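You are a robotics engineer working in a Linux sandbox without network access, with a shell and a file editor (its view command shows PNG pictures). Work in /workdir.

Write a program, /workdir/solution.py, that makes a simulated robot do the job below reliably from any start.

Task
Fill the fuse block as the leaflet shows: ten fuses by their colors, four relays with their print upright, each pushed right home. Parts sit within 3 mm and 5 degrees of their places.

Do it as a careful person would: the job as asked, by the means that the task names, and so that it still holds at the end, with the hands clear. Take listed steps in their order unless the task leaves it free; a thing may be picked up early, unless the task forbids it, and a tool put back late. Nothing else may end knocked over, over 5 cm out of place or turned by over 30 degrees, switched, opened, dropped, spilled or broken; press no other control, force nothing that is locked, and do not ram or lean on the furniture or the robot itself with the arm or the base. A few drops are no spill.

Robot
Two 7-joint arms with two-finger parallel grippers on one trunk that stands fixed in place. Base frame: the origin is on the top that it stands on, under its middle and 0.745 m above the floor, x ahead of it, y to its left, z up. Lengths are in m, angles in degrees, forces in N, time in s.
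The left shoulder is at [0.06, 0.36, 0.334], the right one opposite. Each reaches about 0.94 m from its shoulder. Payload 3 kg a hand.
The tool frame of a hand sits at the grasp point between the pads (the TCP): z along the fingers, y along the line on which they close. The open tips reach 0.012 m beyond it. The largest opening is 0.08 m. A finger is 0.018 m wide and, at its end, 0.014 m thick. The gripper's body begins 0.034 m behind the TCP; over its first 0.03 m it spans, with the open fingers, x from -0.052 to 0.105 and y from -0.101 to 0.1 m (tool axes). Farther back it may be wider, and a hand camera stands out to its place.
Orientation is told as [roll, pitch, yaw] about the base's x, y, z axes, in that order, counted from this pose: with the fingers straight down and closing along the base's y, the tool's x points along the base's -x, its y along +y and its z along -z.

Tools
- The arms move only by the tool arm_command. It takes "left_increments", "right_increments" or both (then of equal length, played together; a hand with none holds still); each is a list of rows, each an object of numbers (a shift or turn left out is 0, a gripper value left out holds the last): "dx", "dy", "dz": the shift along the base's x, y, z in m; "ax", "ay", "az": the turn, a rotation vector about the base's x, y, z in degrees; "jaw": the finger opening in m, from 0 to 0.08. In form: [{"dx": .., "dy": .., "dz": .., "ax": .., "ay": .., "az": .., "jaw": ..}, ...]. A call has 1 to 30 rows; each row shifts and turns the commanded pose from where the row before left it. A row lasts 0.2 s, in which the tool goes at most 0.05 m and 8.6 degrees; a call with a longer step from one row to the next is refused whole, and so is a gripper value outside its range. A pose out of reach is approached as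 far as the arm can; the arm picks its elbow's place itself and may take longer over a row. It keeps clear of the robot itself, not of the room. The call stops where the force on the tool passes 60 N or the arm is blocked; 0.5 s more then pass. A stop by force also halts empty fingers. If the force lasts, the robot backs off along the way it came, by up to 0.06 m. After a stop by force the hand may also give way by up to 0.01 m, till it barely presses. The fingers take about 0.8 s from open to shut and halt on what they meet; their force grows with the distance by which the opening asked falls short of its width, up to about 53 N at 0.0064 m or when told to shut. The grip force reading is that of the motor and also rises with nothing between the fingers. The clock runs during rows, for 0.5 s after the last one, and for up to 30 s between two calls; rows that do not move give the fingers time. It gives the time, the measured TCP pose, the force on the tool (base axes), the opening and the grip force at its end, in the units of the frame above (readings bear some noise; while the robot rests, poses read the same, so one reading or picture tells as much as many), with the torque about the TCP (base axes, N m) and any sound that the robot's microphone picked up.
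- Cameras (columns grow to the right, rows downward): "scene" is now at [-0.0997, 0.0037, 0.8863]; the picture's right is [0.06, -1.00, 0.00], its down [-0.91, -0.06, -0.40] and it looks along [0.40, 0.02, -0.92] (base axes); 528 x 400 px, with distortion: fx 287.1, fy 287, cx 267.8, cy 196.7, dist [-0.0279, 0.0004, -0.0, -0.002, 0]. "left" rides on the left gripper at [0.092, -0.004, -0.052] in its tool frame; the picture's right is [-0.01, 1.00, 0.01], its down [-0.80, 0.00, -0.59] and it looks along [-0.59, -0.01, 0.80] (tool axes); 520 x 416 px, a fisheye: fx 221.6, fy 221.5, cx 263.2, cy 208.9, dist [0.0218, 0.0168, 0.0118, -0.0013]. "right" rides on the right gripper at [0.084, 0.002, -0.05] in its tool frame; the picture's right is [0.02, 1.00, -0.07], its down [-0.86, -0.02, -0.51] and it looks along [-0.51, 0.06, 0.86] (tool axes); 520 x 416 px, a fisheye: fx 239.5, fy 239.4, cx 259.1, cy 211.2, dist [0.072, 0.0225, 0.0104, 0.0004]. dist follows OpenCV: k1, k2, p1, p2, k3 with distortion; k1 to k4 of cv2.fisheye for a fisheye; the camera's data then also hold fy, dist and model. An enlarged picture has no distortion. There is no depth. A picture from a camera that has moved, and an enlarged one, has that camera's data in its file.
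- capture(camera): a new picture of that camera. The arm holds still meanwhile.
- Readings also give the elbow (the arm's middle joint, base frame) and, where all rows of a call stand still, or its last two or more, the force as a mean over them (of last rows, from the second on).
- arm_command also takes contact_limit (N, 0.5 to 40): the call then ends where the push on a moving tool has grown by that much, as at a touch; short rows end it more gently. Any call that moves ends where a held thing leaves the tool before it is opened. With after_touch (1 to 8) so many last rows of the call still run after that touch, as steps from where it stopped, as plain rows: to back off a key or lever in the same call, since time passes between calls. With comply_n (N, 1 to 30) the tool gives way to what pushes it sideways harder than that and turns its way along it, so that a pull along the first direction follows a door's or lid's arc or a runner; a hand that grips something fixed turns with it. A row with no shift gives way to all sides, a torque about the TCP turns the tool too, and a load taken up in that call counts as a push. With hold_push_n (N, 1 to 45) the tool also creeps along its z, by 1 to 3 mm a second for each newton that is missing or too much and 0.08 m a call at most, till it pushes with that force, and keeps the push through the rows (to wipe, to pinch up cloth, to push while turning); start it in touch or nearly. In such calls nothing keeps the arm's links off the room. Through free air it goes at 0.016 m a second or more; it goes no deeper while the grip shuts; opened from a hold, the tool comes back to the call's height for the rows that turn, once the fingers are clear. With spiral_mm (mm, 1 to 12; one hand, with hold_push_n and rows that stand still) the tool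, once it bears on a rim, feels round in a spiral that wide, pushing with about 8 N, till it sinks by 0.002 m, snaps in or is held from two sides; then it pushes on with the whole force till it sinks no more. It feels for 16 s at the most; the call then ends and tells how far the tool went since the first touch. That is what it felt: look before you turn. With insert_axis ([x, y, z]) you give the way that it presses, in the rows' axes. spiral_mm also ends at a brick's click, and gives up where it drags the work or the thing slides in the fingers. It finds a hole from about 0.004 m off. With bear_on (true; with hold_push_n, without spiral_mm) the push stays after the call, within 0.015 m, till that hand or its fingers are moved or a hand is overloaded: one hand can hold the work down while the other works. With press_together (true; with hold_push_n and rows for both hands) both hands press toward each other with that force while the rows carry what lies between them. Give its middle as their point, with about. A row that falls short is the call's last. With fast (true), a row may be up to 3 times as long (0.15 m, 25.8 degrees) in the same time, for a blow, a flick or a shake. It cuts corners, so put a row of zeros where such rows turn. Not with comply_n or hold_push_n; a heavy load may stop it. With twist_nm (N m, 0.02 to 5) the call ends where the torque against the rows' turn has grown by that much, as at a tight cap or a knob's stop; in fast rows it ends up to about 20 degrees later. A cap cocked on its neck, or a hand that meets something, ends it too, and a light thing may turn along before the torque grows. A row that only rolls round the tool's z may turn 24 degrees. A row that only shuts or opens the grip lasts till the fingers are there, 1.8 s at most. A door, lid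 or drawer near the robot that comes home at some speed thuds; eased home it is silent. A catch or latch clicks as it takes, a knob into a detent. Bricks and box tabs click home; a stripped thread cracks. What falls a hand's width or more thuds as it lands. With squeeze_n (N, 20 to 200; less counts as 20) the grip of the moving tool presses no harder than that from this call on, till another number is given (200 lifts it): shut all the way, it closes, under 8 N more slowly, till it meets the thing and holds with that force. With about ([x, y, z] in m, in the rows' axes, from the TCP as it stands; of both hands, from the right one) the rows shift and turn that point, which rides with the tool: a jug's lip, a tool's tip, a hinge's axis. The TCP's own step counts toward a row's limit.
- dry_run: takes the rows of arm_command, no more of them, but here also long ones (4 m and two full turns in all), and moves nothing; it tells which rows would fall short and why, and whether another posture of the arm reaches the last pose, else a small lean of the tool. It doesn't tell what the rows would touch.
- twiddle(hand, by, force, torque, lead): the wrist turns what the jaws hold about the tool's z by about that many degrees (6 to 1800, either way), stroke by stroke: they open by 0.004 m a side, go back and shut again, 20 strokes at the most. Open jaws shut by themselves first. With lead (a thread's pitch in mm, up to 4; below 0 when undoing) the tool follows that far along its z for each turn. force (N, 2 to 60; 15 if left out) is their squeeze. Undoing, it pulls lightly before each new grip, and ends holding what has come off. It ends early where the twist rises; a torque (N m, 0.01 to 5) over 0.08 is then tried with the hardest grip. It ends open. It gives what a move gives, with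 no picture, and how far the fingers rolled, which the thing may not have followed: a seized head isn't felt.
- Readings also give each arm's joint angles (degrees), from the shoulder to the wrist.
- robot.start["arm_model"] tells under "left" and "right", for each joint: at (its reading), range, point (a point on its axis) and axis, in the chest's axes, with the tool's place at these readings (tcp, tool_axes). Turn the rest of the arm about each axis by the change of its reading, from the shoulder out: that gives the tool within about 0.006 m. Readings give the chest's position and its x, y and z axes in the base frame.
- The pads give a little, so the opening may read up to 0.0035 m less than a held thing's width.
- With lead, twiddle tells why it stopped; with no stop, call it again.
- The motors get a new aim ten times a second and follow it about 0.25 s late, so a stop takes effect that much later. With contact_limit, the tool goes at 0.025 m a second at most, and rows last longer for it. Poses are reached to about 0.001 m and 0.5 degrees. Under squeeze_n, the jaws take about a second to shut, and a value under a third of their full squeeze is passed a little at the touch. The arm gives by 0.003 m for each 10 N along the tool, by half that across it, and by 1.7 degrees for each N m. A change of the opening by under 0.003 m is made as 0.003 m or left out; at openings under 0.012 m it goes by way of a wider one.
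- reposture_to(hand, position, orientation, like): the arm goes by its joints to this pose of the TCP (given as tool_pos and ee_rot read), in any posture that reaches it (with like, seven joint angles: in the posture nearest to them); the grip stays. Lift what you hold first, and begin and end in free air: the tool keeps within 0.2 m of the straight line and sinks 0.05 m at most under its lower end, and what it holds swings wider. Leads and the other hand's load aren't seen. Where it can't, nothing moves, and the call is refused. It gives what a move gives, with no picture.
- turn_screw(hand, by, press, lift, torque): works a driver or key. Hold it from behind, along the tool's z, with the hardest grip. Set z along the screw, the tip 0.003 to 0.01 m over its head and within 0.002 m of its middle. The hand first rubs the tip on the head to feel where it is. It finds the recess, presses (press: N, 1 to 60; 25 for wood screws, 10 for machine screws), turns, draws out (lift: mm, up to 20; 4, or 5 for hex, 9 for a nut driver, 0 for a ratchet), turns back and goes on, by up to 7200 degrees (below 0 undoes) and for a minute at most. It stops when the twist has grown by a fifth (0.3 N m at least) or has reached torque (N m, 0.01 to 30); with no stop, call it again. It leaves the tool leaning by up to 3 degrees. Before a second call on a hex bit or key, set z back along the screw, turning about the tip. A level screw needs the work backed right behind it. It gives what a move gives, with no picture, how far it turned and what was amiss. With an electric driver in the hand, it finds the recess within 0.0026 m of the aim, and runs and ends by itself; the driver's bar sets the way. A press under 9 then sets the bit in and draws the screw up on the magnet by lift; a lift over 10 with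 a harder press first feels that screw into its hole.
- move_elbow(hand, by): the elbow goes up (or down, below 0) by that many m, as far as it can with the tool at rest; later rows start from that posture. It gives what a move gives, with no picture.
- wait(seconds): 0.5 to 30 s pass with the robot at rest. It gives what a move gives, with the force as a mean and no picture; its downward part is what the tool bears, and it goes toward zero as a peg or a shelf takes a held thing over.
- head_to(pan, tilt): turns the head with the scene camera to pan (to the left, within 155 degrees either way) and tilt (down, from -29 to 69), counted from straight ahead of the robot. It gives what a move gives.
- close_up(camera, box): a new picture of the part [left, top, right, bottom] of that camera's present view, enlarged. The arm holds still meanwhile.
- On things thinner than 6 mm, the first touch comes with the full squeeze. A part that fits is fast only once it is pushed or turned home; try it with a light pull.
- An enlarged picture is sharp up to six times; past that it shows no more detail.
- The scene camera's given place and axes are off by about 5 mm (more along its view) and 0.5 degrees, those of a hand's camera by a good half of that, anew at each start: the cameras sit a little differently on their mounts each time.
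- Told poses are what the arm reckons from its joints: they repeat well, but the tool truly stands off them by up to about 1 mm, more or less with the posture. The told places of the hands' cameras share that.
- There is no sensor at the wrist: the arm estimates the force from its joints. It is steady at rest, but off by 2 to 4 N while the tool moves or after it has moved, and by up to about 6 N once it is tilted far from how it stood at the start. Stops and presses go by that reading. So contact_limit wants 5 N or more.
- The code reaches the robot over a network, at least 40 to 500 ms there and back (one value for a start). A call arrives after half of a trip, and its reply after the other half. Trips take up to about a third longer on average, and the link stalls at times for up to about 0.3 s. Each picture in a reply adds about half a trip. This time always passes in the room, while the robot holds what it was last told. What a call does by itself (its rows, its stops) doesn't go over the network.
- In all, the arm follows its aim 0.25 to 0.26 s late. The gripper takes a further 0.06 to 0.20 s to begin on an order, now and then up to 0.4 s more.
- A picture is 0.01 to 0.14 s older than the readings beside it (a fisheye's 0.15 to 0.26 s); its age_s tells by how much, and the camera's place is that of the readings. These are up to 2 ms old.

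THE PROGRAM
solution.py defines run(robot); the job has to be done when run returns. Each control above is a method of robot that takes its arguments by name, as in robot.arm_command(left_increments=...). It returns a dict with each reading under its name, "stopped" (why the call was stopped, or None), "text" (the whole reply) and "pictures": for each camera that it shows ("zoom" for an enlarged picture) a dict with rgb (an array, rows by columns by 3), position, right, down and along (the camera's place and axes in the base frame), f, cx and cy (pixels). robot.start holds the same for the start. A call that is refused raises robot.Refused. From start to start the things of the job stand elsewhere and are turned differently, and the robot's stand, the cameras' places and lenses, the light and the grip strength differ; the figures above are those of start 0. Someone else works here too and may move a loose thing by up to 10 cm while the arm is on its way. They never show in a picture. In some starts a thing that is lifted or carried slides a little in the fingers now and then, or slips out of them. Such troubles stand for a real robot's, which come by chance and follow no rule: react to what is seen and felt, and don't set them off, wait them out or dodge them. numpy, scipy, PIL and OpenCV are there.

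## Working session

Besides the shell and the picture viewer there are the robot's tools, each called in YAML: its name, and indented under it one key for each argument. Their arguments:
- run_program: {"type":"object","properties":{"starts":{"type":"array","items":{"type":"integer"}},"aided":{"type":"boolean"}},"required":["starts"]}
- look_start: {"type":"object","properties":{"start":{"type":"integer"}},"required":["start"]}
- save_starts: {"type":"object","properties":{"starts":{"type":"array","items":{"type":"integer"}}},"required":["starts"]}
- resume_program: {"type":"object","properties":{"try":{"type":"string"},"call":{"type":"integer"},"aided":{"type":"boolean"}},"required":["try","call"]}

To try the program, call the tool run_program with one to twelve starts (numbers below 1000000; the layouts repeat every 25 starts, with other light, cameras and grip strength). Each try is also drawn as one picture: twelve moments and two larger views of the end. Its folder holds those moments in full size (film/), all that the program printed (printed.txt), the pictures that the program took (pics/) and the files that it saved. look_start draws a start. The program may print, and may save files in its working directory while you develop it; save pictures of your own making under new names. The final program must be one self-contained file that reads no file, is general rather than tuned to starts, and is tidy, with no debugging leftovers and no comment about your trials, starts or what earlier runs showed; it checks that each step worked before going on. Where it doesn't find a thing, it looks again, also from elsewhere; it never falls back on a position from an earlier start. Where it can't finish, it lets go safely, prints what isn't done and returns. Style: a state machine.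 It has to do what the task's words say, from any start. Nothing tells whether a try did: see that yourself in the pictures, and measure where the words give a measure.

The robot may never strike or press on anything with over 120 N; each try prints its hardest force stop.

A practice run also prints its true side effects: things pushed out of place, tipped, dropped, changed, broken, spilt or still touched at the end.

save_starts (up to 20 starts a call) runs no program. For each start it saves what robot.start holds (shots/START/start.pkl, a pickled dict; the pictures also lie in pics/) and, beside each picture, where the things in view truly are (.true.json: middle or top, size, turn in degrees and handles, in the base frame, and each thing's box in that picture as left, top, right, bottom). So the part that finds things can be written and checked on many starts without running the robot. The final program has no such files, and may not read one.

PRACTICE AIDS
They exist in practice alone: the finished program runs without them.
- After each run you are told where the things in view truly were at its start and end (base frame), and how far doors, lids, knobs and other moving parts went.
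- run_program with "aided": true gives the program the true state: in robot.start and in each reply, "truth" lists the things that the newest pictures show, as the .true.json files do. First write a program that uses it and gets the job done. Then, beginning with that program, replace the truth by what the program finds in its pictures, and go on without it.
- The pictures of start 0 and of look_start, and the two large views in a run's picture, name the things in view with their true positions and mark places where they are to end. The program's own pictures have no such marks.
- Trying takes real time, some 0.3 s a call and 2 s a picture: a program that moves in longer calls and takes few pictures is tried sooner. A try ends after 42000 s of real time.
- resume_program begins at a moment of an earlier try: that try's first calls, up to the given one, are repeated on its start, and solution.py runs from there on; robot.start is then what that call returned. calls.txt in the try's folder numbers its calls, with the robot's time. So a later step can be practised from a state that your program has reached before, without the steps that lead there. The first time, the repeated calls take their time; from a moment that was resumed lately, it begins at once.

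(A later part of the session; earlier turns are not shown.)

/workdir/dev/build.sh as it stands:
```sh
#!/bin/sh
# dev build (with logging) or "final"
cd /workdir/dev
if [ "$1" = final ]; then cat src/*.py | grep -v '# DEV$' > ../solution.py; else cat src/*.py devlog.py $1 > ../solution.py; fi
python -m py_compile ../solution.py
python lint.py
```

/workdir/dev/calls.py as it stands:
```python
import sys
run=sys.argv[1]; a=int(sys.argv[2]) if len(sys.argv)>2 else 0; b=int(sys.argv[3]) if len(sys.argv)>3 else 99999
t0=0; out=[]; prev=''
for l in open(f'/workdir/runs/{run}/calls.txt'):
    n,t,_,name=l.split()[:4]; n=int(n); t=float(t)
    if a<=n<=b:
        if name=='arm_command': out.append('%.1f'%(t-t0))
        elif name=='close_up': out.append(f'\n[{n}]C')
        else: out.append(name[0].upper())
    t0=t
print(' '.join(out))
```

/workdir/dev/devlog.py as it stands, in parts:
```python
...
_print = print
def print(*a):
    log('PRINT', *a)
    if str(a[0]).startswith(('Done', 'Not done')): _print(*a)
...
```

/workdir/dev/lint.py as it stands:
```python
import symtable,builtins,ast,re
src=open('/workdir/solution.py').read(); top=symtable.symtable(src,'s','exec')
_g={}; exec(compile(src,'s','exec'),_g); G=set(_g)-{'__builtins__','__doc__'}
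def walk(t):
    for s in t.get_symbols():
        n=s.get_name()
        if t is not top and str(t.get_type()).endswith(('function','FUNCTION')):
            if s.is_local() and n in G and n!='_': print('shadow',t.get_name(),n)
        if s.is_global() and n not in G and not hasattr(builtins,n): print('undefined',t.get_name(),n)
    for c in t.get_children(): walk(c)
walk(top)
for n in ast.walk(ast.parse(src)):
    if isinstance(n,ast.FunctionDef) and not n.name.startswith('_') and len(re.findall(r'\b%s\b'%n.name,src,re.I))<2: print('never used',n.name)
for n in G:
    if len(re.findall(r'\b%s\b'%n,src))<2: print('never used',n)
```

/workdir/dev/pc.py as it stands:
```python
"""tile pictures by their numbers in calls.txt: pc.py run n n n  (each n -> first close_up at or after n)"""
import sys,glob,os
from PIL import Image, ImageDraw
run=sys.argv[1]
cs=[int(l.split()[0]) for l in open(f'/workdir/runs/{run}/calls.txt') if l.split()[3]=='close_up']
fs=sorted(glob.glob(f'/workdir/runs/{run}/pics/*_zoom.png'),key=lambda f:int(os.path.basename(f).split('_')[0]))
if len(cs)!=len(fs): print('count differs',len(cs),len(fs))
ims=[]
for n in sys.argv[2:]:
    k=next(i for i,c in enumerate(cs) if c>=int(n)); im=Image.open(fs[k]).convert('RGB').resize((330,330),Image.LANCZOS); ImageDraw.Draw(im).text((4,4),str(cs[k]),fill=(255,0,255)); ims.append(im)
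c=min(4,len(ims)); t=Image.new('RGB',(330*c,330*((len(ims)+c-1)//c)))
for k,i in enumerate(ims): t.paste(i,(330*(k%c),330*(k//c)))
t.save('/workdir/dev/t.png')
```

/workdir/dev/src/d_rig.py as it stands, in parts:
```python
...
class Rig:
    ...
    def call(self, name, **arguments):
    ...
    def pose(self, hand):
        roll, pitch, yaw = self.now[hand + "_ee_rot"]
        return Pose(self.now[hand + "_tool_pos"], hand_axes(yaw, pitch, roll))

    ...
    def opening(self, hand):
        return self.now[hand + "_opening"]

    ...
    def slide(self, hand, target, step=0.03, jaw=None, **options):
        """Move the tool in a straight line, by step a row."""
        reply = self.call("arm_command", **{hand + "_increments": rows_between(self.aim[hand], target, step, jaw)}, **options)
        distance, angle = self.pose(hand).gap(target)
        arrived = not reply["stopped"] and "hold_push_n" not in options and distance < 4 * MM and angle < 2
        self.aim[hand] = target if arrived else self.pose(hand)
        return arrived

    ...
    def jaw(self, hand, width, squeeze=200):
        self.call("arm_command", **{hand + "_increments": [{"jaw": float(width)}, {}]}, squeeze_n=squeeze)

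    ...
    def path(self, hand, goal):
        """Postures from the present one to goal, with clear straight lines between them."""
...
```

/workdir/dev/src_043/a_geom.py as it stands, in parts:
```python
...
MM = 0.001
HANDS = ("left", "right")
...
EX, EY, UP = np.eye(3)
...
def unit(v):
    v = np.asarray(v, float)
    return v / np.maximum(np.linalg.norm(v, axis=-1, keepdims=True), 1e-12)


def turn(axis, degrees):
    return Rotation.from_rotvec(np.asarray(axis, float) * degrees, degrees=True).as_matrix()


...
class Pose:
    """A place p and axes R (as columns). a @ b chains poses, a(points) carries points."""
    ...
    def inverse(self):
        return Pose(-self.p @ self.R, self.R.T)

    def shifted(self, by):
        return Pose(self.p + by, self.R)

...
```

View /workdir/dev/t.png

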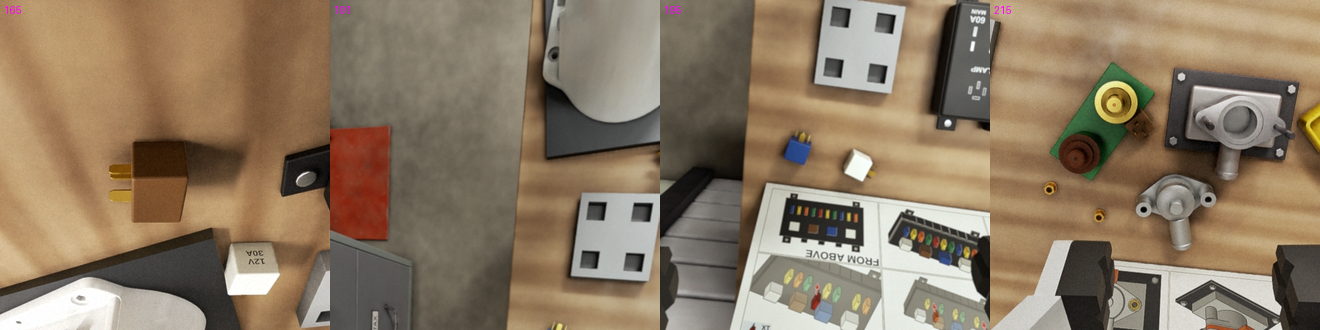

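```bash
cd /workdir; cat > dev/x_cling.py <<'E'

class R2(Rig):
    def __init__(s, robot):
        s.robot = robot; s.mount = {}; s.now = robot.start; s.aim = {h: s.pose(h) for h in HANDS}; s.snaps = 0
def run(robot):
    rig = R2(robot); h = min(HANDS, key=lambda h: rig.pose(h).p[2])
    def show(tag):
        T = rig.call('close_up', camera=h, box=[110, 110, 410, 410])['truth']; P = rig.pose(h)
        t = min((t for t in T if t['name'] in ('cube relay', 'maxi fuse')), key=lambda t: np.linalg.norm(t['centre'] - P.p))
        _print(tag, (P.inverse()(t['centre']) / MM).round(), t['centre'][2], t.get('tilt'), rig.now[h + '_tool_pos'][2], rig.opening(h), rig.now[h + '_ft_force'])
    _print(h, rig.now[h + '_tool_pos'], rig.now[h + '_ee_rot'])
    show('start')
    rig.call('wait', seconds=10); show('waited')
    rig.jaw(h, 0, 20); show('shut')
    rig.slide(h, rig.aim[h].shifted(-0.05 * UP), 4 * MM, contact_limit=9); show('down')
    rig.jaw(h, 0.07); show('open')
    rig.slide(h, rig.aim[h].shifted(0.03 * UP), 0.015); show('up')
E
dev/build.sh x_cling.py | grep -v "undefined top"
```

```text
(no output)
```

resume_program:
  try: "045_start3011"
  call: 171
  aided: true

```text
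start 3011: the program ran to its end; ended at 322 s after 11 calls; force stops 0; side effects: none; picture: runs/046_start3011/film.png
truly, at the start (base frame, m): maxi fuse middle [0.303, 0.098, 0.013], turned 167.0 degrees; maxi fuse middle [0.249, 0.14, 0.013], turned 163.0 degrees; maxi fuse middle [0.256, 0.163, 0.013], turned 163.0 degrees; maxi fuse middle [0.425, -0.12, -0.004], turned -132.0 degrees; maxi fuse middle [0.253, 0.005, -0.004], turned 45.0 degrees; maxi fuse middle [0.536, 0.023, -0.004], turned -39.0 degrees; maxi fuse middle [0.499, -0.007, -0.004], turned 111.0 degrees; maxi fuse middle [0.242, 0.116, 0.013], turned 163.0 degrees; maxi fuse middle [0.397, 0.044, -0.004], turned -172.0 degrees; maxi fuse middle [0.411, -0.042, -0.004], turned -134.0 degrees; cube relay middle [0.136, -0.203, 0.005], turned 156.0 degrees; cube relay middle [0.173, -0.303, 0.005], turned -112.0 degrees; cube relay middle [0.414, -0.362, 0.005], turned 63.0 degrees; cube relay middle [0.388, -0.44, 0.005], turned 161.0 degrees; leaflet middle [0.567, -0.283, 0.128], turned -98.0 degrees; outlet nut middle [0.449, 0.234, -0.003], turned -143.0 degrees
truly, at the end (base frame, m): maxi fuse middle [0.303, 0.098, 0.013], turned 167.0 degrees; maxi fuse middle [0.249, 0.14, 0.013], turned 163.0 degrees; maxi fuse middle [0.256, 0.163, 0.013], turned 163.0 degrees; maxi fuse middle [0.425, -0.12, -0.004], turned -132.0 degrees; maxi fuse middle [0.253, 0.005, -0.004], turned 45.0 degrees; maxi fuse middle [0.536, 0.023, -0.004], turned -39.0 degrees; maxi fuse middle [0.499, -0.007, -0.004], turned 111.0 degrees; maxi fuse middle [0.242, 0.116, 0.013], turned 163.0 degrees; maxi fuse middle [0.397, 0.044, -0.004], turned -172.0 degrees; maxi fuse middle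 [0.411, -0.042, -0.004], turned -134.0 degrees; cube relay middle [0.186, -0.112, 0.005], turned 148.0 degrees; cube relay middle [0.173, -0.303, 0.005], turned -112.0 degrees; cube relay middle [0.414, -0.362, 0.005], turned 63.0 degrees; cube relay middle [0.388, -0.44, 0.005], turned 161.0 degrees; fuse holder middle [0.272, 0.107, 0.0], turned -107.0 degrees; relay holder middle [0.265, -0.368, 0.0], turned -97.0 degrees
left [0.1616, -0.1048, 0.0751] [-0.1, -28.9, -111.9]
start [ 6.  7. 16.] 0.058 92 0.0751 0.0504 [-0.7, 0.0, 0.1]
waited [33.  7. 57.] 0.009 0 0.0753 0.0504 [-1.0, -0.1, 0.4]
shut [33.  7. 57.] 0.009 0 0.075 0.0 [-1.1, 0.0, 0.3]
down [17.  7. 29.] 0.009 0 0.0427 0.0 [-0.1, -0.3, 1.1]
open [19. 25. 32.] 0.005 90 0.042 0.07 [-0.9, 0.2, 1.2]
up [34. 26. 58.] 0.005 90 0.0717 0.07 [-1.2, -0.3, -0.9]
```

```bash
cd /workdir; ls runs/046_start3011/pics | tail -8; cat runs/046_start3011/log.txt | cut -c1-200; python - <<'E'
from PIL import Image
import glob,os
fs=sorted(glob.glob('/workdir/runs/046_start3011/pics/*_zoom.png'),key=lambda f:int(os.path.basename(f).split('_')[0]))[-6:]
t=Image.new('RGB',(1300,520)); t.paste(Image.open(fs[0]),(0,0)); t.paste(Image.open(fs[1]),(520,0)); t.paste(Image.open(fs[3]).resize((260,260)),(1040,0)); t.paste(Image.open(fs[4]).resize((260,260)),(1040,260)); t.save('/workdir/dev/t.png')
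E
```

```text
208_zoom.json
208_zoom.png
210_zoom.json
210_zoom.png
212_zoom.json
212_zoom.png
214_zoom.json
214_zoom.png
   #1 close_up left [110, 110, 410, 410] wall 169 cpu 0
   #2 311.1 wait r [0.3, -0.6198, 0.3602] [-0.1, -0.3, 0.0] 0.08 [-1.3, -0.9, -0.9] [-38, -36, -8, 148, -5, 67, -42]  
   #3 close_up left [110, 110, 410, 410] wall 177 cpu 0
   #4 315.4 arm_c l [0.1617, -0.1045, 0.075] [-0.1, -28.9, -111.9] 0.0 [-1.1, 0.0, 0.3] [23, 30, 43, 152, -9, -14, -42]  
   #5 close_up left [110, 110, 410, 410] wall 180 cpu 0
   #6 318.5 arm_c l [0.1623, -0.1047, 0.0427] [0.0, -28.9, -111.9] 0.0 [-0.1, -0.3, 1.1] [30, 35, 36, 150, -8, -18, -44]  stopped in row 11 (left hand): TOUCH; the commanded pose now lies on the row's
   #7 close_up left [110, 110, 410, 410] wall 183 cpu 0
   #8 320.5 arm_c l [0.1619, -0.1041, 0.042] [0.1, -28.9, -112.0] 0.07 [-0.9, 0.2, 1.2] [30, 35, 36, 150, -8, -18, -44]  
   #9 close_up left [110, 110, 410, 410] wall 184 cpu 0
   #10 321.9 arm_c l [0.1614, -0.1039, 0.0717] [0.1, -28.9, -112.0] 0.07 [-1.2, -0.3, -0.9] [24, 30, 42, 152, -10, -14, -42]  
   #11 close_up left [110, 110, 410, 410] wall 186 cpu 0
```

View /workdir/dev/t.png

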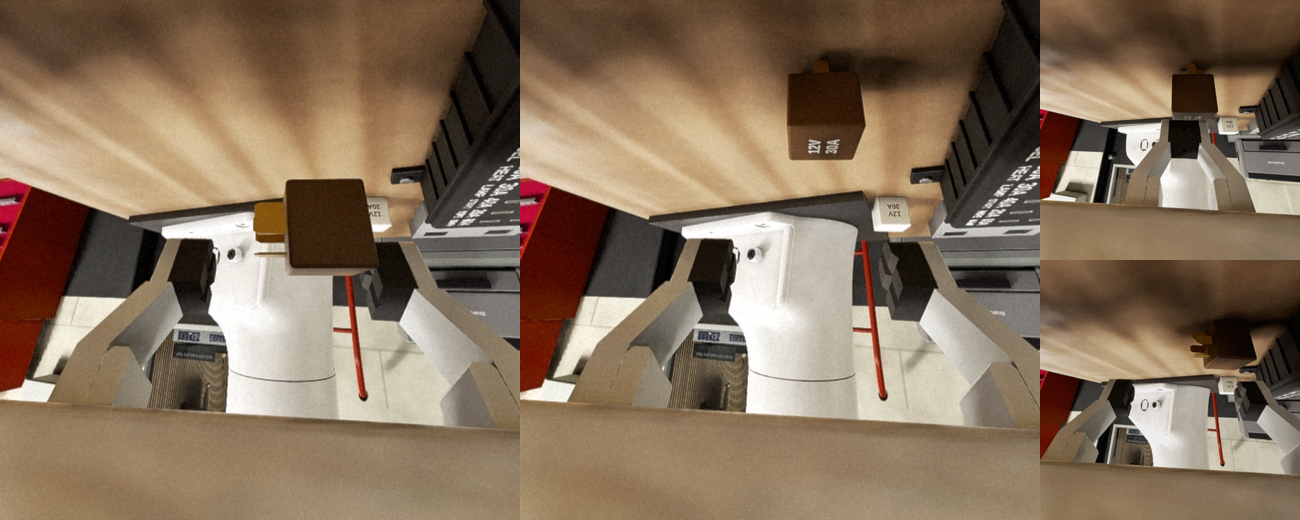

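```bash
cd /workdir; cat > dev/x_cling.py <<'E'

class R2(Rig):
    def __init__(s, robot):
        s.robot = robot; s.mount = {}; s.now = robot.start; s.aim = {h: s.pose(h) for h in HANDS}; s.snaps = 0
def run(robot):
    rig = R2(robot); h = min(HANDS, key=lambda h: rig.pose(h).p[2])
    def where():
        T = rig.call('close_up', camera=h, box=[110, 110, 410, 410])['truth']; P = rig.pose(h)
        t = min((t for t in T if t['name'] in ('cube relay', 'maxi fuse')), key=lambda t: np.linalg.norm(t['centre'] - P.p))
        return t, P
    def show(tag):
        t, P = where()
        _print(tag, (P.inverse()(t['centre']) / MM).round(), t['centre'][2], t.get('tilt'), rig.now[h + '_tool_pos'][2], rig.opening(h), rig.now[h + '_ft_force'][2], rig.now['time_s'])
    low = rig.aim[h].shifted(-0.05 * UP)
    show('start')
    rig.jaw(h, 0, 20); show('shut')
    rig.slide(h, low, 4 * MM, contact_limit=9); show('down')
    rig.jaw(h, 0.06); show('open')
    rig.slide(h, low.shifted(0.015 * UP), 0.015); show('up')
    rig.slide(h, low.shifted(-0.008 * UP), 4 * MM, contact_limit=6); show('scraped')
    rig.slide(h, low.shifted(0.015 * UP), 0.015); show('up')
    for _ in range(6):
        rig.call('wait', seconds=0.7); show('waited')
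E
dev/build.sh x_cling.py | grep -v "undefined top"; python dev/calls.py 045_start3004 720 770 | xargs;  sed -n 736,764p runs/045_start3004/calls.txt | xargs
```

```text
1.5 1.5 1.5 1.2 1.9 R R R R D 1.3 [731]C 1.9 3.3 1.5 2.5 [736]C R R D 1.0 1.9 2.7 1.5 1.6 1.5 1.1 3.2 1.5 1.7 1.6 1.1 3.3 1.6 1.7 1.9 1.0 3.3 1.5 1.5 2.4 1.1 R R [764]C [765]C R [767]C [768]C R [770]C
736 1365.1 s close_up 737 1369.0 s reposture_to 738 1371.1 s reposture_to 739 1371.5 s dry_run 740 1372.5 s arm_command 741 1374.4 s arm_command 742 1377.1 s arm_command 743 1378.6 s arm_command 744 1380.2 s arm_command 745 1381.7 s arm_command 746 1382.8 s arm_command 747 1386.0 s arm_command 748 1387.5 s arm_command 749 1389.2 s arm_command 750 1390.8 s arm_command 751 1391.9 s arm_command 752 1395.2 s arm_command 753 1396.8 s arm_command 754 1398.5 s arm_command 755 1400.4 s arm_command 756 1401.4 s arm_command 757 1404.7 s arm_command 758 1406.2 s arm_command 759 1407.7 s arm_command 760 1410.1 s arm_command 761 1411.2 s arm_command 762 1414.3 s reposture_to 763 1417.2 s reposture_to 764 1417.6 s close_up
```

resume_program:
  try: "045_start3011"
  call: 171
  aided: true

```text
start 3011: the program ran to its end; ended at 323 s after 25 calls; force stops 0; side effects: none; picture: runs/047_start3011/film.png
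truly, at the start (base frame, m): maxi fuse middle [0.303, 0.098, 0.013], turned 167.0 degrees; maxi fuse middle [0.249, 0.14, 0.013], turned 163.0 degrees; maxi fuse middle [0.256, 0.163, 0.013], turned 163.0 degrees; maxi fuse middle [0.425, -0.12, -0.004], turned -132.0 degrees; maxi fuse middle [0.253, 0.005, -0.004], turned 45.0 degrees; maxi fuse middle [0.536, 0.023, -0.004], turned -39.0 degrees; maxi fuse middle [0.499, -0.007, -0.004], turned 111.0 degrees; maxi fuse middle [0.242, 0.116, 0.013], turned 163.0 degrees; maxi fuse middle [0.397, 0.044, -0.004], turned -172.0 degrees; maxi fuse middle [0.411, -0.042, -0.004], turned -134.0 degrees; cube relay middle [0.136, -0.203, 0.005], turned 156.0 degrees; cube relay middle [0.173, -0.303, 0.005], turned -112.0 degrees; cube relay middle [0.414, -0.362, 0.005], turned 63.0 degrees; cube relay middle [0.388, -0.44, 0.005], turned 161.0 degrees; leaflet middle [0.567, -0.283, 0.128], turned -98.0 degrees; outlet nut middle [0.449, 0.234, -0.003], turned -143.0 degrees
truly, at the end (base frame, m): maxi fuse middle [0.303, 0.098, 0.013], turned 167.0 degrees; maxi fuse middle [0.249, 0.14, 0.013], turned 163.0 degrees; maxi fuse middle [0.256, 0.163, 0.013], turned 163.0 degrees; maxi fuse middle [0.425, -0.12, -0.004], turned -132.0 degrees; maxi fuse middle [0.536, 0.023, -0.004], turned -39.0 degrees; maxi fuse middle [0.499, -0.007, -0.004], turned 111.0 degrees; maxi fuse middle [0.242, 0.116, 0.013], turned 163.0 degrees; maxi fuse middle [0.397, 0.044, -0.004], turned -172.0 degrees; maxi fuse middle [0.411, -0.042, -0.004], turned -134.0 degrees; cube relay middle [0.16, -0.107, 0.005], turned 158.0 degrees; cube relay middle [0.173, -0.303, 0.005], turned -112.0 degrees; cube relay middle [0.414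, -0.362, 0.005], turned 63.0 degrees; cube relay middle [0.388, -0.44, 0.005], turned 161.0 degrees; fuse holder middle [0.272, 0.107, 0.0], turned -107.0 degrees; relay holder middle [0.265, -0.368, 0.0], turned -97.0 degrees; leaflet middle [0.567, -0.283, 0.128], turned -98.0 degrees
start [ 6.  7. 16.] 0.058 92 0.0751 0.0504 0.1 300.1
shut [ 7. -1. 19.] 0.055 94 0.0748 0.0355 0.3 302.4
down [ 7. -0. 19.] 0.006 94 0.026 0.0355 1.7 306.0
open [ 8. -0. 20.] 0.005 90 0.0259 0.0595 1.6 307.6
up [15. -0. 33.] 0.005 90 0.0409 0.0595 -0.2 308.8
scraped [ 3. -1. 13.] 0.005 90 0.0176 0.0595 0.0 310.9
up [14. -0. 33.] 0.005 90 0.0408 0.0595 0.0 312.3
waited [14. -0. 33.] 0.005 90 0.0406 0.0595 0.1 313.9
waited [14. -0. 33.] 0.005 90 0.0406 0.0595 0.0 315.6
waited [14. -0. 33.] 0.005 90 0.0406 0.0595 -0.1 317.4
waited [14. -0. 33.] 0.005 90 0.0406 0.0595 0.0 319.0
waited [14. -0. 33.] 0.005 90 0.0406 0.0595 0.1 320.6
waited [14. -0. 33.] 0.005 90 0.0406 0.0595 -0.1 322.3
```

```bash
cd /workdir; python - <<'E'
s=open('dev/x_cling.py').read()
s=s[:s.index("    low = rig.aim")]
open('dev/x_cling0.py','w').write(s)
open('dev/x_cling.py','w').write(s+'''    low = rig.aim[h]
    rig.slide(h, low.shifted(0.015 * UP), 0.015); show('up')
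    for _ in range(8):
        rig.call('wait', seconds=0.5); show('waited')
''')
E
dev/build.sh x_cling.py | grep -v "undefined top"
```

```text
(no output)
```

resume_program:
  try: "045_start3011"
  call: 170
  aided: true

```text
start 3011: the program ran to its end; ended at 312 s after 18 calls; force stops 0; side effects: none; picture: runs/048_start3011/film.png
truly, at the start (base frame, m): maxi fuse middle [0.303, 0.098, 0.013], turned 167.0 degrees; maxi fuse middle [0.249, 0.14, 0.013], turned 163.0 degrees; maxi fuse middle [0.256, 0.163, 0.013], turned 163.0 degrees; maxi fuse middle [0.425, -0.12, -0.004], turned -132.0 degrees; maxi fuse middle [0.253, 0.005, -0.004], turned 45.0 degrees; maxi fuse middle [0.536, 0.023, -0.004], turned -39.0 degrees; maxi fuse middle [0.499, -0.007, -0.004], turned 111.0 degrees; maxi fuse middle [0.242, 0.116, 0.013], turned 163.0 degrees; maxi fuse middle [0.397, 0.044, -0.004], turned -172.0 degrees; maxi fuse middle [0.411, -0.042, -0.004], turned -134.0 degrees; cube relay middle [0.136, -0.203, 0.005], turned 156.0 degrees; cube relay middle [0.173, -0.303, 0.005], turned -112.0 degrees; cube relay middle [0.414, -0.362, 0.005], turned 63.0 degrees; cube relay middle [0.388, -0.44, 0.005], turned 161.0 degrees; leaflet middle [0.567, -0.283, 0.128], turned -98.0 degrees; outlet nut middle [0.449, 0.234, -0.003], turned -143.0 degrees
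truly, at the end (base frame, m): maxi fuse middle [0.303, 0.098, 0.013], turned 167.0 degrees; maxi fuse middle [0.249, 0.14, 0.013], turned 163.0 degrees; maxi fuse middle [0.256, 0.163, 0.013], turned 163.0 degrees; maxi fuse middle [0.425, -0.12, -0.004], turned -132.0 degrees; maxi fuse middle [0.253, 0.005, -0.004], turned 45.0 degrees; maxi fuse middle [0.536, 0.023, -0.004], turned -39.0 degrees; maxi fuse middle [0.499, -0.007, -0.004], turned 111.0 degrees; maxi fuse middle [0.242, 0.116, 0.013], turned 163.0 degrees; maxi fuse middle [0.397, 0.044, -0.004], turned -172.0 degrees; maxi fuse middle [0.411, -0.042, -0.004], turned -134.0 degrees; cube relay middle [0.175, -0.102, 0.005], turned -172.0 degrees; cube relay middle [0.173, -0.303, 0.005], turned -112.0 degrees; cube relay middle [0.414, -0.362, 0.005], turned 63.0 degrees; cube relay middle [0.388, -0.44, 0.005], turned 161.0 degrees; fuse holder middle [0.272, 0.107, 0.0], turned -107.0 degrees; relay holder middle [0.265, -0.368, 0.0], turned -97.0 degrees
up [ 6.  7. 16.] 0.023 92 0.0399 0.0504 0.1 299.5
waited [ 6.  7. 16.] 0.023 92 0.0399 0.0504 0.1 301.0
waited [ 6.  7. 16.] 0.023 91 0.0399 0.0504 0.2 302.4
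waited [ 6.  7. 16.] 0.023 91 0.0399 0.0504 0.2 303.9
waited [ 6.  7. 16.] 0.023 91 0.0399 0.0504 0.2 305.3
waited [ 6.  7. 17.] 0.022 91 0.0399 0.0504 0.2 306.8
waited [ 6.  7. 17.] 0.022 91 0.0399 0.0504 0.1 308.2
waited [24. 11. 27.] 0.005 90 0.0399 0.0504 0.4 309.7
waited [24. 11. 27.] 0.005 90 0.04 0.0504 0.5 311.3
```

```bash
cd /workdir; cat dev/x_cling0.py > dev/x_cling.py; cat >> dev/x_cling.py <<'E'
    low = rig.aim[h]
    rig.slide(h, low.shifted(-0.005 * UP), 4 * MM, contact_limit=8); show('pushed')
    rig.slide(h, low.shifted(0.015 * UP), 0.015); show('up')
    rig.slide(h, low.shifted(-0.008 * UP), 4 * MM, contact_limit=8); show('pushed')
    rig.slide(h, low.shifted(0.015 * UP), 0.015); show('up')
E
dev/build.sh x_cling.py | grep -v "undefined top"
```

```text
(no output)
```

resume_program:
  try: "045_start3011"
  call: 170
  aided: true

```text
start 3011: the program ran to its end; ended at 305 s after 8 calls; force stops 0; side effects: none; picture: runs/049_start3011/film.png
truly, at the start (base frame, m): maxi fuse middle [0.303, 0.098, 0.013], turned 167.0 degrees; maxi fuse middle [0.249, 0.14, 0.013], turned 163.0 degrees; maxi fuse middle [0.256, 0.163, 0.013], turned 163.0 degrees; maxi fuse middle [0.425, -0.12, -0.004], turned -132.0 degrees; maxi fuse middle [0.253, 0.005, -0.004], turned 45.0 degrees; maxi fuse middle [0.536, 0.023, -0.004], turned -39.0 degrees; maxi fuse middle [0.499, -0.007, -0.004], turned 111.0 degrees; maxi fuse middle [0.242, 0.116, 0.013], turned 163.0 degrees; maxi fuse middle [0.397, 0.044, -0.004], turned -172.0 degrees; maxi fuse middle [0.411, -0.042, -0.004], turned -134.0 degrees; cube relay middle [0.136, -0.203, 0.005], turned 156.0 degrees; cube relay middle [0.173, -0.303, 0.005], turned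 -112.0 degrees; cube relay middle [0.414, -0.362, 0.005], turned 63.0 degrees; cube relay middle [0.388, -0.44, 0.005], turned 161.0 degrees; leaflet middle [0.567, -0.283, 0.128], turned -98.0 degrees; outlet nut middle [0.449, 0.234, -0.003], turned -143.0 degrees
truly, at the end (base frame, m): maxi fuse middle [0.303, 0.098, 0.013], turned 167.0 degrees; maxi fuse middle [0.249, 0.14, 0.013], turned 163.0 degrees; maxi fuse middle [0.256, 0.163, 0.013], turned 163.0 degrees; maxi fuse middle [0.425, -0.12, -0.004], turned -132.0 degrees; maxi fuse middle [0.536, 0.023, -0.004], turned -39.0 degrees; maxi fuse middle [0.499, -0.007, -0.004], turned 111.0 degrees; maxi fuse middle [0.242, 0.116, 0.013], turned 163.0 degrees; maxi fuse middle [0.397, 0.044, -0.004], turned -172.0 degrees; maxi fuse middle [0.411, -0.042, -0.004], turned -134.0 degrees; cube relay middle [0.167, -0.108, 0.005], turned 158.0 degrees; cube relay middle [0.173, -0.303, 0.005], turned -112.0 degrees; cube relay middle [0.414, -0.362, 0.005], turned 63.0 degrees; cube relay middle [0.388, -0.44, 0.005], turned 161.0 degrees; fuse holder middle [0.272, 0.107, 0.0], turned -107.0 degrees; relay holder middle [0.265, -0.368, 0.0], turned -97.0 degrees; leaflet middle [0.567, -0.283, 0.128], turned -98.0 degrees
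pushed [ 6.  8. 17.] 0.005 92 0.0227 0.0504 1.5 299.3
up [15.  7. 31.] 0.005 90 0.0395 0.0504 0.1 301.4
pushed [ 4.  6. 12.] 0.005 90 0.0177 0.0504 0.6 303.6
up [15.  6. 32.] 0.005 90 0.0404 0.0504 1.3 304.9
```

```bash
cd /workdir; cat dev/x_cling0.py > dev/x_cling.py; cat >> dev/x_cling.py <<'E'
    low = rig.aim[h]; _print(h, rig.now[h + '_tool_pos'], rig.now[h + '_ee_rot'])
    rig.slide(h, low.shifted(0.015 * UP), 0.015); show('up')
    rig.slide(h, low.shifted(-0.005 * UP), 4 * MM, contact_limit=8); show('pushed')
    rig.slide(h, low.shifted(0.015 * UP), 0.015); show('up')
    rig.slide(h, low.shifted(-0.005 * UP), 4 * MM, contact_limit=8)
    rig.slide(h, rig.aim[h].shifted(0.008 * unit(np.cross(low.R[:, 1], UP))), 4 * MM, contact_limit=12); show('wiped')
    rig.slide(h, low.shifted(0.015 * UP), 0.015); show('up')
    for _ in range(4):
        rig.call('wait', seconds=5); show('waited')
E
dev/build.sh x_cling.py | grep -v "undefined top"
```

```text
(no output)
```

resume_program:
  try: "045_start3004"
  call: 743
  aided: true

```text
start 3004: the program ran to its end; ended at 1418 s after 19 calls; force stops 1, the hardest at 60 N; side effects: none; picture: runs/050_start3004/film.png
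truly, at the start (base frame, m): maxi fuse middle [0.166, 0.147, -0.004], turned -129.0 degrees; maxi fuse middle [0.322, 0.113, 0.015], turned -169.0 degrees; maxi fuse middle [0.145, -0.059, -0.004], turned 7.0 degrees; maxi fuse middle [0.38, 0.23, -0.004], turned 116.0 degrees; maxi fuse middle [0.4, 0.203, -0.004], turned -78.0 degrees; maxi fuse middle [0.433, 0.153, -0.004], turned -179.0 degrees; maxi fuse middle [0.256, 0.1, 0.015], turned -169.0 degrees; maxi fuse middle [0.327, 0.088, 0.015], turned 6.0 degrees; cube relay middle [0.181, -0.218, 0.006], turned 125.0 degrees; cube relay middle [0.226, -0.341, 0.018], turned -3.0 degrees; cube relay middle [0.347, -0.253, 0.006], turned -130.0 degrees; cube relay middle [0.381, -0.352, 0.006], turned -54.0 degrees; leaflet middle [0.514, -0.088, 0.121], turned -85.0 degrees; outlet nut middle [0.43, 0.355, -0.003], turned -109.0 degrees; outlet nut middle [0.387, 0.294, -0.003], turned -104.0 degrees; rusty thermostat middle [0.306, 0.37, 0.025], turned -106.0 degrees
truly, at the end (base frame, m): maxi fuse middle [0.273, -0.074, 0.038], turned -176.0 degrees; maxi fuse middle [0.268, -0.006, 0.038], turned -176.0 degrees; maxi fuse middle [0.28, -0.164, 0.037], turned -176.0 degrees; maxi fuse middle [0.277, -0.119, 0.037], turned -176.0 degrees; maxi fuse middle [0.272, -0.051, 0.039], turned 4.0 degrees; maxi fuse middle [0.166, 0.111, -0.004], turned -120.0 degrees; maxi fuse middle [0.4, 0.202, -0.004], turned -78.0 degrees; maxi fuse middle [0.433, 0.153, -0.004], turned -179.0 degrees; maxi fuse middle [0.256, 0.1, 0.015], turned -169.0 degrees; maxi fuse middle [0.327, 0.088, 0.015], turned 6.0 degrees; cube relay middle [0.335, -0.109, 0.041], turned 4.0 degrees; cube relay middle [0.327, 0.005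, 0.041], turned 4.0 degrees; cube relay middle [0.339, -0.167, 0.041], turned 4.0 degrees; cube relay middle [0.331, -0.052, 0.041], turned 5.0 degrees; fuse holder middle [0.284, 0.132, 0.001], turned -79.0 degrees; outlet nut middle [0.387, 0.294, -0.003], turned -104.0 degrees
right [0.1657, 0.1112, 0.0073] [-0.1, -0.9, -119.8]
up [ 1.  0. 26.] -0.004 90 0.0221 0.0462 -0.9 1381.5
pushed [0. 0. 8.] -0.004 90 0.0042 0.0462 -0.6 1384.2
up [ 1. -0. 26.] -0.004 90 0.022 0.0462 -1.6 1386.0
wiped [8. 0. 8.] -0.004 90 0.004 0.0462 -0.2 1390.2
up [ 0. -0. 26.] -0.004 90 0.0221 0.0462 -2.1 1392.0
waited [ 0.  0. 26.] -0.004 90 0.022 0.0462 -1.9 1398.4
waited [ 0.  0. 26.] -0.004 90 0.022 0.0462 -2.0 1404.9
waited [ 0.  0. 26.] -0.004 90 0.022 0.0462 -2.0 1411.3
waited [ 0.  0. 26.] -0.004 90 0.022 0.0462 -2.0 1417.8
```

```bash
cd /workdir; grep -v close_up runs/050_start3004/log.txt | head -7 | cut -c1-220; python dev/calls.py 045_start3004 762 830 | xargs | cut -c1-700; python dev/pc.py 045_start3004 731 736 764 765 767 768 771 774 777 779 783 786
```

```text
   #1 1381.5 arm_c r [0.1655, 0.1106, 0.0221] [-0.2, -0.9, -119.8] 0.0462 [1.5, 1.0, -0.9] [36, 34, 34, 134, -48, 24, -129]  
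   #3 1384.2 arm_c r [0.1656, 0.111, 0.0042] [-0.1, -0.9, -119.8] 0.0462 [1.9, -0.3, -0.6] [38, 36, 31, 133, -50, 23, -127]  stopped in row 5 (right hand): the force on the tool passed its limit at 60 N 
   #5 1386.0 arm_c r [0.1662, 0.1104, 0.022] [-0.2, -0.9, -119.9] 0.0462 [1.5, -0.6, -1.6] [35, 34, 34, 134, -48, 25, -129]  
   #7 1388.8 arm_c r [0.1655, 0.1112, 0.0039] [-0.1, -0.9, -119.8] 0.0462 [1.5, 0.0, 0.4] [38, 36, 31, 132, -50, 23, -126]  stopped in row 5 (right hand): TOUCH; the commanded pose now lies on the row's line, as far alon
   #8 1390.2 arm_c r [0.1618, 0.104, 0.004] [-0.1, -0.9, -119.8] 0.0462 [1.4, 0.5, -0.2] [38, 36, 31, 134, -51, 22, -126]  
   #10 1392.0 arm_c r [0.1664, 0.1112, 0.0221] [-0.1, -0.9, -119.9] 0.0462 [0.7, -0.7, -2.1] [35, 34, 34, 134, -48, 25, -129]  
   #12 1398.4 wait r [0.1661, 0.1113, 0.022] [-0.1, -0.9, -119.8] 0.0462 [0.5, -0.6, -1.9] [35, 34, 34, 134, -48, 25, -129]  
R R [764]C [765]C R [767]C [768]C R [770]C [771]C R [773]C [774]C R R [777]C [778]C R [780]C [781]C R [783]C [784]C R [786]C [787]C R [789]C [790]C R R [793]C [794]C R [796]C [797]C R [799]C [800]C R R R [804]C [805]C R [807]C [808]C R [810]C [811]C R [813]C [814]C R [816]C [817]C R [819]C [820]C R R R [824]C R [826]C R [828]C R [830]C
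```

View /workdir/dev/t.png

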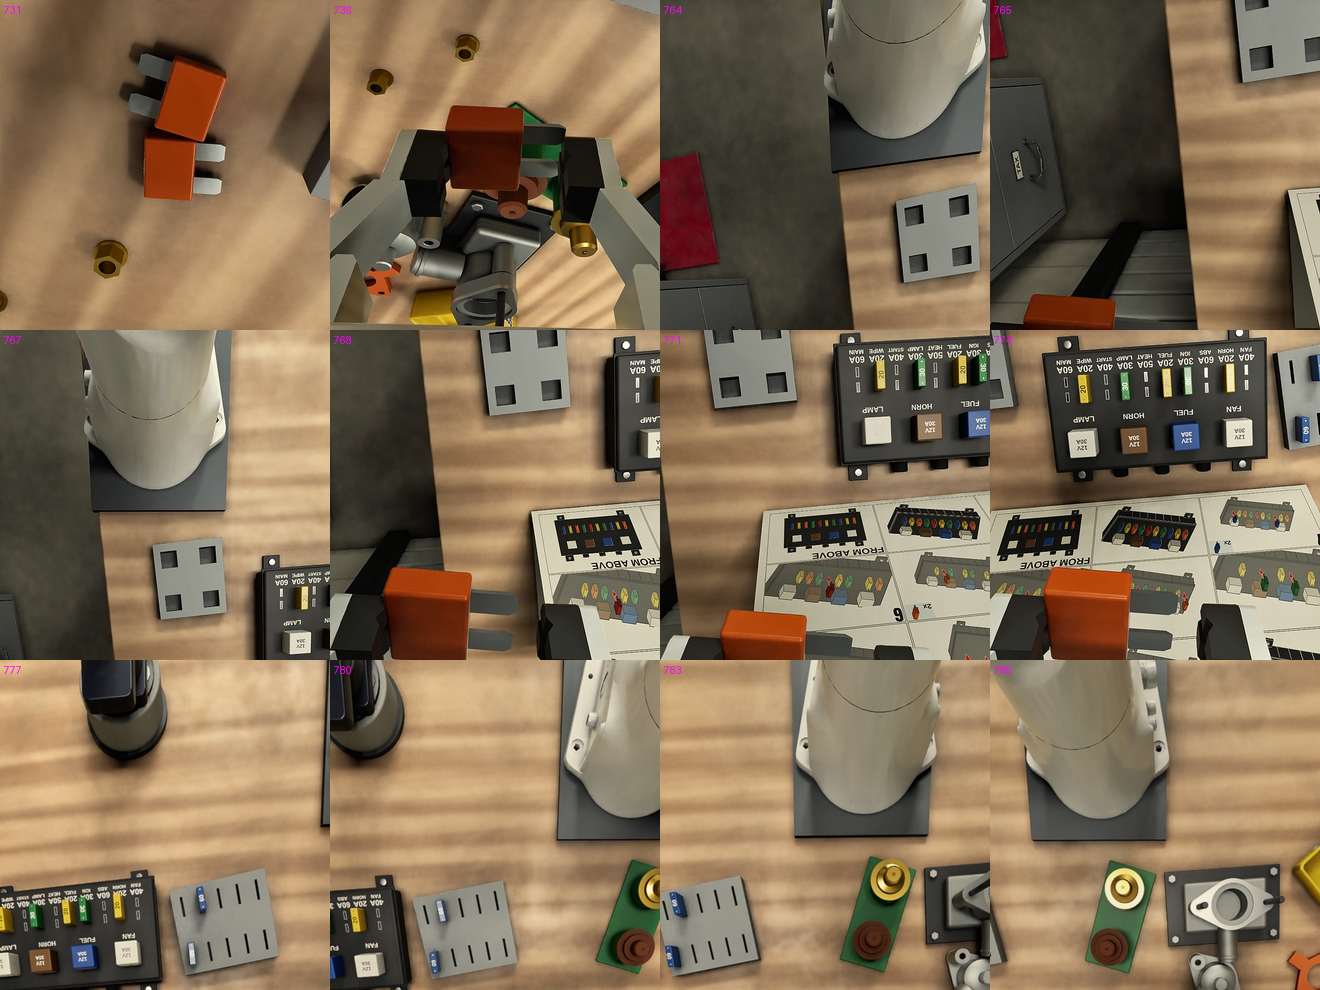

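```bash
cd /workdir; cat dev/x_cling0.py > dev/x_cling.py; cat >> dev/x_cling.py <<'E'
    rnd = np.random.default_rng(1); base = rig.aim[h]; z0 = -0.004; out = []
    def clings(low):
        rig.slide(h, low.shifted(0.012 * UP), 0.015); t, P = where(); return t['centre'][2] > z0 + 0.005, t
    def push(low): rig.slide(h, low, 0.01); rig.slide(h, low.shifted(-0.005 * UP), MM, contact_limit=6)
    def twist(low):
        rig.slide(h, low, 0.01)
        for a in (15, -15, 0): rig.slide(h, Pose(low.p, turn(low.R[:, 1], a) @ low.R), MM, contact_limit=10)
    def shake(low):
        d = low.R[:, 1] * 0.01
        rig.call('arm_command', **{h + '_increments': [dict(dx=s * d[0], dy=s * d[1]) for s in (1, -2, 2, -2, 1)]}, fast=True)
    t = where()[0]; k = 0
    for i in range(40):
        low = Pose([*t['centre'][:2], base.p[2] + rnd.uniform(-1, 1) * MM], turn(UP, rnd.uniform(-5, 5)) @ base.R); low = low.shifted(low.R[:, 0] * rnd.uniform(-4, 4) * MM * [1, 1, 0])
        rig.slide(h, low.shifted(0.015 * UP), 0.015, jaw=0.055); rig.slide(h, low, 3 * MM, contact_limit=9); rig.jaw(h, 0); w = rig.opening(h)
        rig.slide(h, low.shifted(0.03 * UP), 0.015); rig.slide(h, low, 4 * MM, contact_limit=9); rig.jaw(h, w + 0.012)
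        c, t = clings(low); s = '%.0f%s' % (w / MM, 'C' if c else '')
        if c:
            k += 1
            for f in np.roll([push, twist, shake], k):
                f(low); c, t = clings(low); s += ' ' + f.__name__ + ('-' if c else '+')
                if not c: break
            n = 0
            while c and n < 12:
                rig.call('wait', seconds=5); c, t = clings(low); n += 1
            s += ' w%d' % n * (n > 0)
        out.append(s)
    _print('; '.join(out))
E
dev/build.sh x_cling.py | grep -v "undefined top"
```

```text
(no output)
```

resume_program:
  try: "045_start3004"
  call: 743
  aided: true

```text
start 3004: the program ran to its end; ended at 1874 s after 328 calls; force stops 1, the hardest at 60 N; side effects: cube relay0 is still touched; picture: runs/051_start3004/film.png
truly, at the start (base frame, m): maxi fuse middle [0.166, 0.147, -0.004], turned -129.0 degrees; maxi fuse middle [0.322, 0.113, 0.015], turned -169.0 degrees; maxi fuse middle [0.145, -0.059, -0.004], turned 7.0 degrees; maxi fuse middle [0.38, 0.23, -0.004], turned 116.0 degrees; maxi fuse middle [0.4, 0.203, -0.004], turned -78.0 degrees; maxi fuse middle [0.433, 0.153, -0.004], turned -179.0 degrees; maxi fuse middle [0.256, 0.1, 0.015], turned -169.0 degrees; maxi fuse middle [0.327, 0.088, 0.015], turned 6.0 degrees; cube relay middle [0.181, -0.218, 0.006], turned 125.0 degrees; cube relay middle [0.226, -0.341, 0.018], turned -3.0 degrees; cube relay middle [0.347, -0.253, 0.006], turned -130.0 degrees; cube relay middle [0.381, -0.352, 0.006], turned -54.0 degrees; leaflet middle [0.514, -0.088, 0.121], turned -85.0 degrees; outlet nut middle [0.43, 0.355, -0.003], turned -109.0 degrees; outlet nut middle [0.387, 0.294, -0.003], turned -104.0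 degrees; rusty thermostat middle [0.306, 0.37, 0.025], turned -106.0 degrees
truly, at the end (base frame, m): maxi fuse middle [0.273, -0.074, 0.038], turned -176.0 degrees; maxi fuse middle [0.268, -0.006, 0.038], turned -176.0 degrees; maxi fuse middle [0.28, -0.164, 0.037], turned -176.0 degrees; maxi fuse middle [0.277, -0.119, 0.037], turned -176.0 degrees; maxi fuse middle [0.272, -0.051, 0.039], turned 4.0 degrees; maxi fuse middle [0.231, 0.074, -0.004], turned -117.0 degrees; maxi fuse middle [0.4, 0.202, -0.004], turned -78.0 degrees; maxi fuse middle [0.433, 0.153, -0.004], turned -179.0 degrees; maxi fuse middle [0.285, 0.094, 0.015], turned -155.0 degrees; maxi fuse middle [0.357, 0.098, 0.015], turned 20.0 degrees; cube relay middle [0.335, -0.109, 0.041], turned 4.0 degrees; cube relay middle [0.327, 0.005, 0.04], turned 3.0 degrees; cube relay middle [0.339, -0.167, 0.041], turned 4.0 degrees; cube relay middle [0.331, -0.052, 0.041], turned 5.0 degrees; fuse holder middle [0.306, 0.131, 0.001], turned -66.0 degrees; outlet nut middle [0.387, 0.294, -0.003], turned -104.0 degrees
34; 34; 0; 34; 34; 34; 34; 34; 34; 34; 34; 34; 34; 34; 34; 34; 34; 21; 34; 34C shake- push+; 34; 21; 34; 34; 21; 34; 21; 34; 0; 0; 0; 0; 0; 0; 0; 0; 0; 0; 0; 0
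```

```bash
cd /workdir; python dev/calls.py 045_start3004 3200 3344 | xargs | cut -c1-900; python dev/pc.py 045_start3004 $(grep close_up runs/045_start3004/calls.txt | tail -8 | cut -d' ' -f1)
```

```text
[3200]C 2.5 2.3 9.6 1.5 1.4 1.5 1.5 1.5 1.2 1.5 2.0 R R R R [3216]C R [3218]C R [3220]C R [3222]C R [3224]C R [3226]C R R R D 1.7 [3232]C 2.6 3.3 1.7 2.4 1.5 [3238]C R D 1.1 1.9 2.7 1.5 1.6 1.7 1.9 1.1 R R R R [3253]C R [3255]C R [3257]C R R R R D 1.1 [3264]C 1.8 3.3 1.5 2.5 1.0 [3270]C R R R R R R 1.2 [3278]C [3279]C 1.5 2.1 2.0 1.6 1.5 R R R R D 1.1 1.2 [3292]C 2.5 2.4 7.0 1.5 1.5 1.5 1.4 1.3 1.5 1.4 1.5 1.5 1.9 R R R R D 1.5 1.1 3.2 1.5 1.4 1.5 1.4 1.6 1.2 1.8 R R R R [3325]C R [3327]C R [3329]C R [3331]C R [3333]C R [3335]C R
```

View /workdir/dev/t.png

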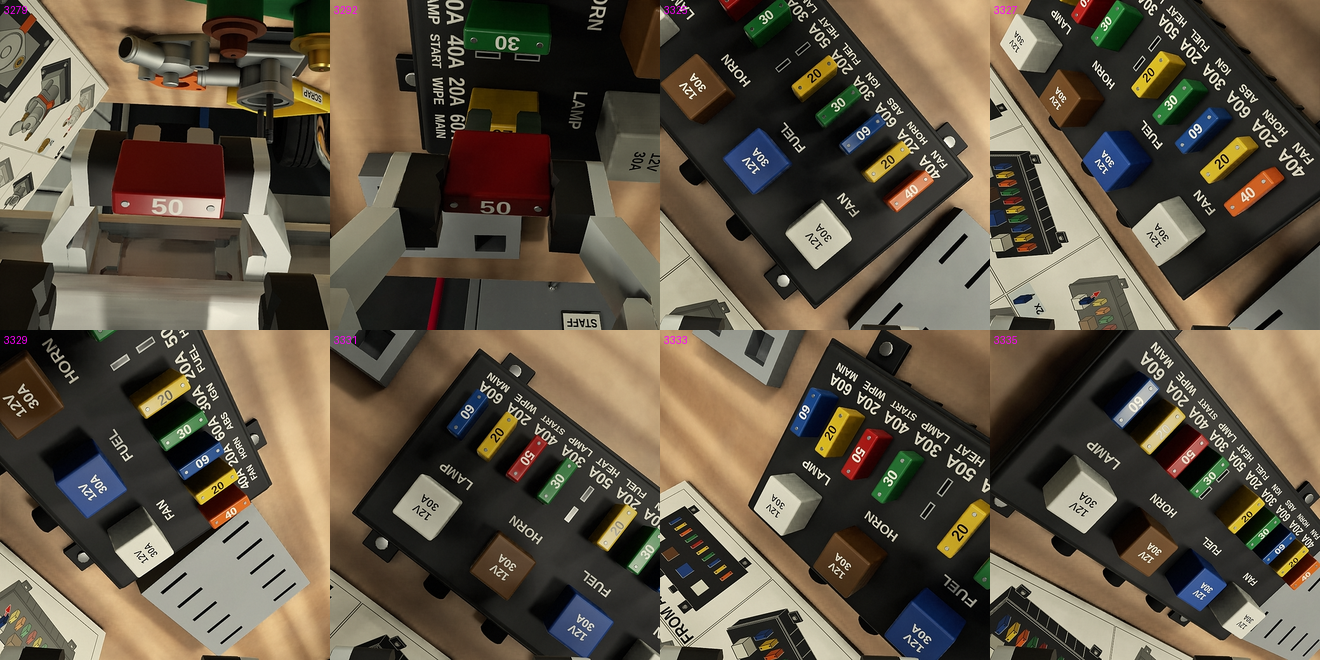

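```bash
cd /workdir; cat > dev/picks.py <<'E'
import sys
L=[l.split() for l in open(f'/workdir/runs/{sys.argv[1]}/calls.txt')]
print(*[L[i][0] for i in range(2,len(L)) if L[i][3]=='close_up' and L[i-1][3]=='arm_command' and L[i-2][3]=='dry_run' and int(sys.argv[2])<int(L[i][0])<int(sys.argv[3])])
E
sed -i 's/resize((330,330)/resize((S,S)/; s/^ims=\[\]/ims=[]; S=330 if len(sys.argv)<15 else 220/; s/c=min(4,len(ims)); t=Image.new(.RGB.,(330\*c,330\*/c=min(1320\/\/S,len(ims)); t=Image.new("RGB",(S*c,S*/; s/(330\*(k%c),330\*(k\/\/c))/(S*(k%c),S*(k\/\/c))/' dev/pc.py; python dev/picks.py 045_start3004 800 3400; python dev/pc.py 045_start3004 $(python dev/picks.py 045_start3004 800 3400 | cut -d' ' -f1-24); cat runs/0{32,33,34,35,43,44}*/log.txt | grep "^SEAT " | awk '{print $7}' | sort -n | head -20 | xargs
```

```text
929 1115 1284 1321 1456 1501 1522 1561 1587 1649 1814 1974 2118 2163 2426 2643 2880 3001 3031 3082 3152 3177 3232 3264
0.41 0.41 0.42 0.44 0.46 0.47 0.47 0.47 0.47 0.47 0.48 0.48 0.48 0.48 0.49 0.49 0.49 0.49 0.50 0.50
```

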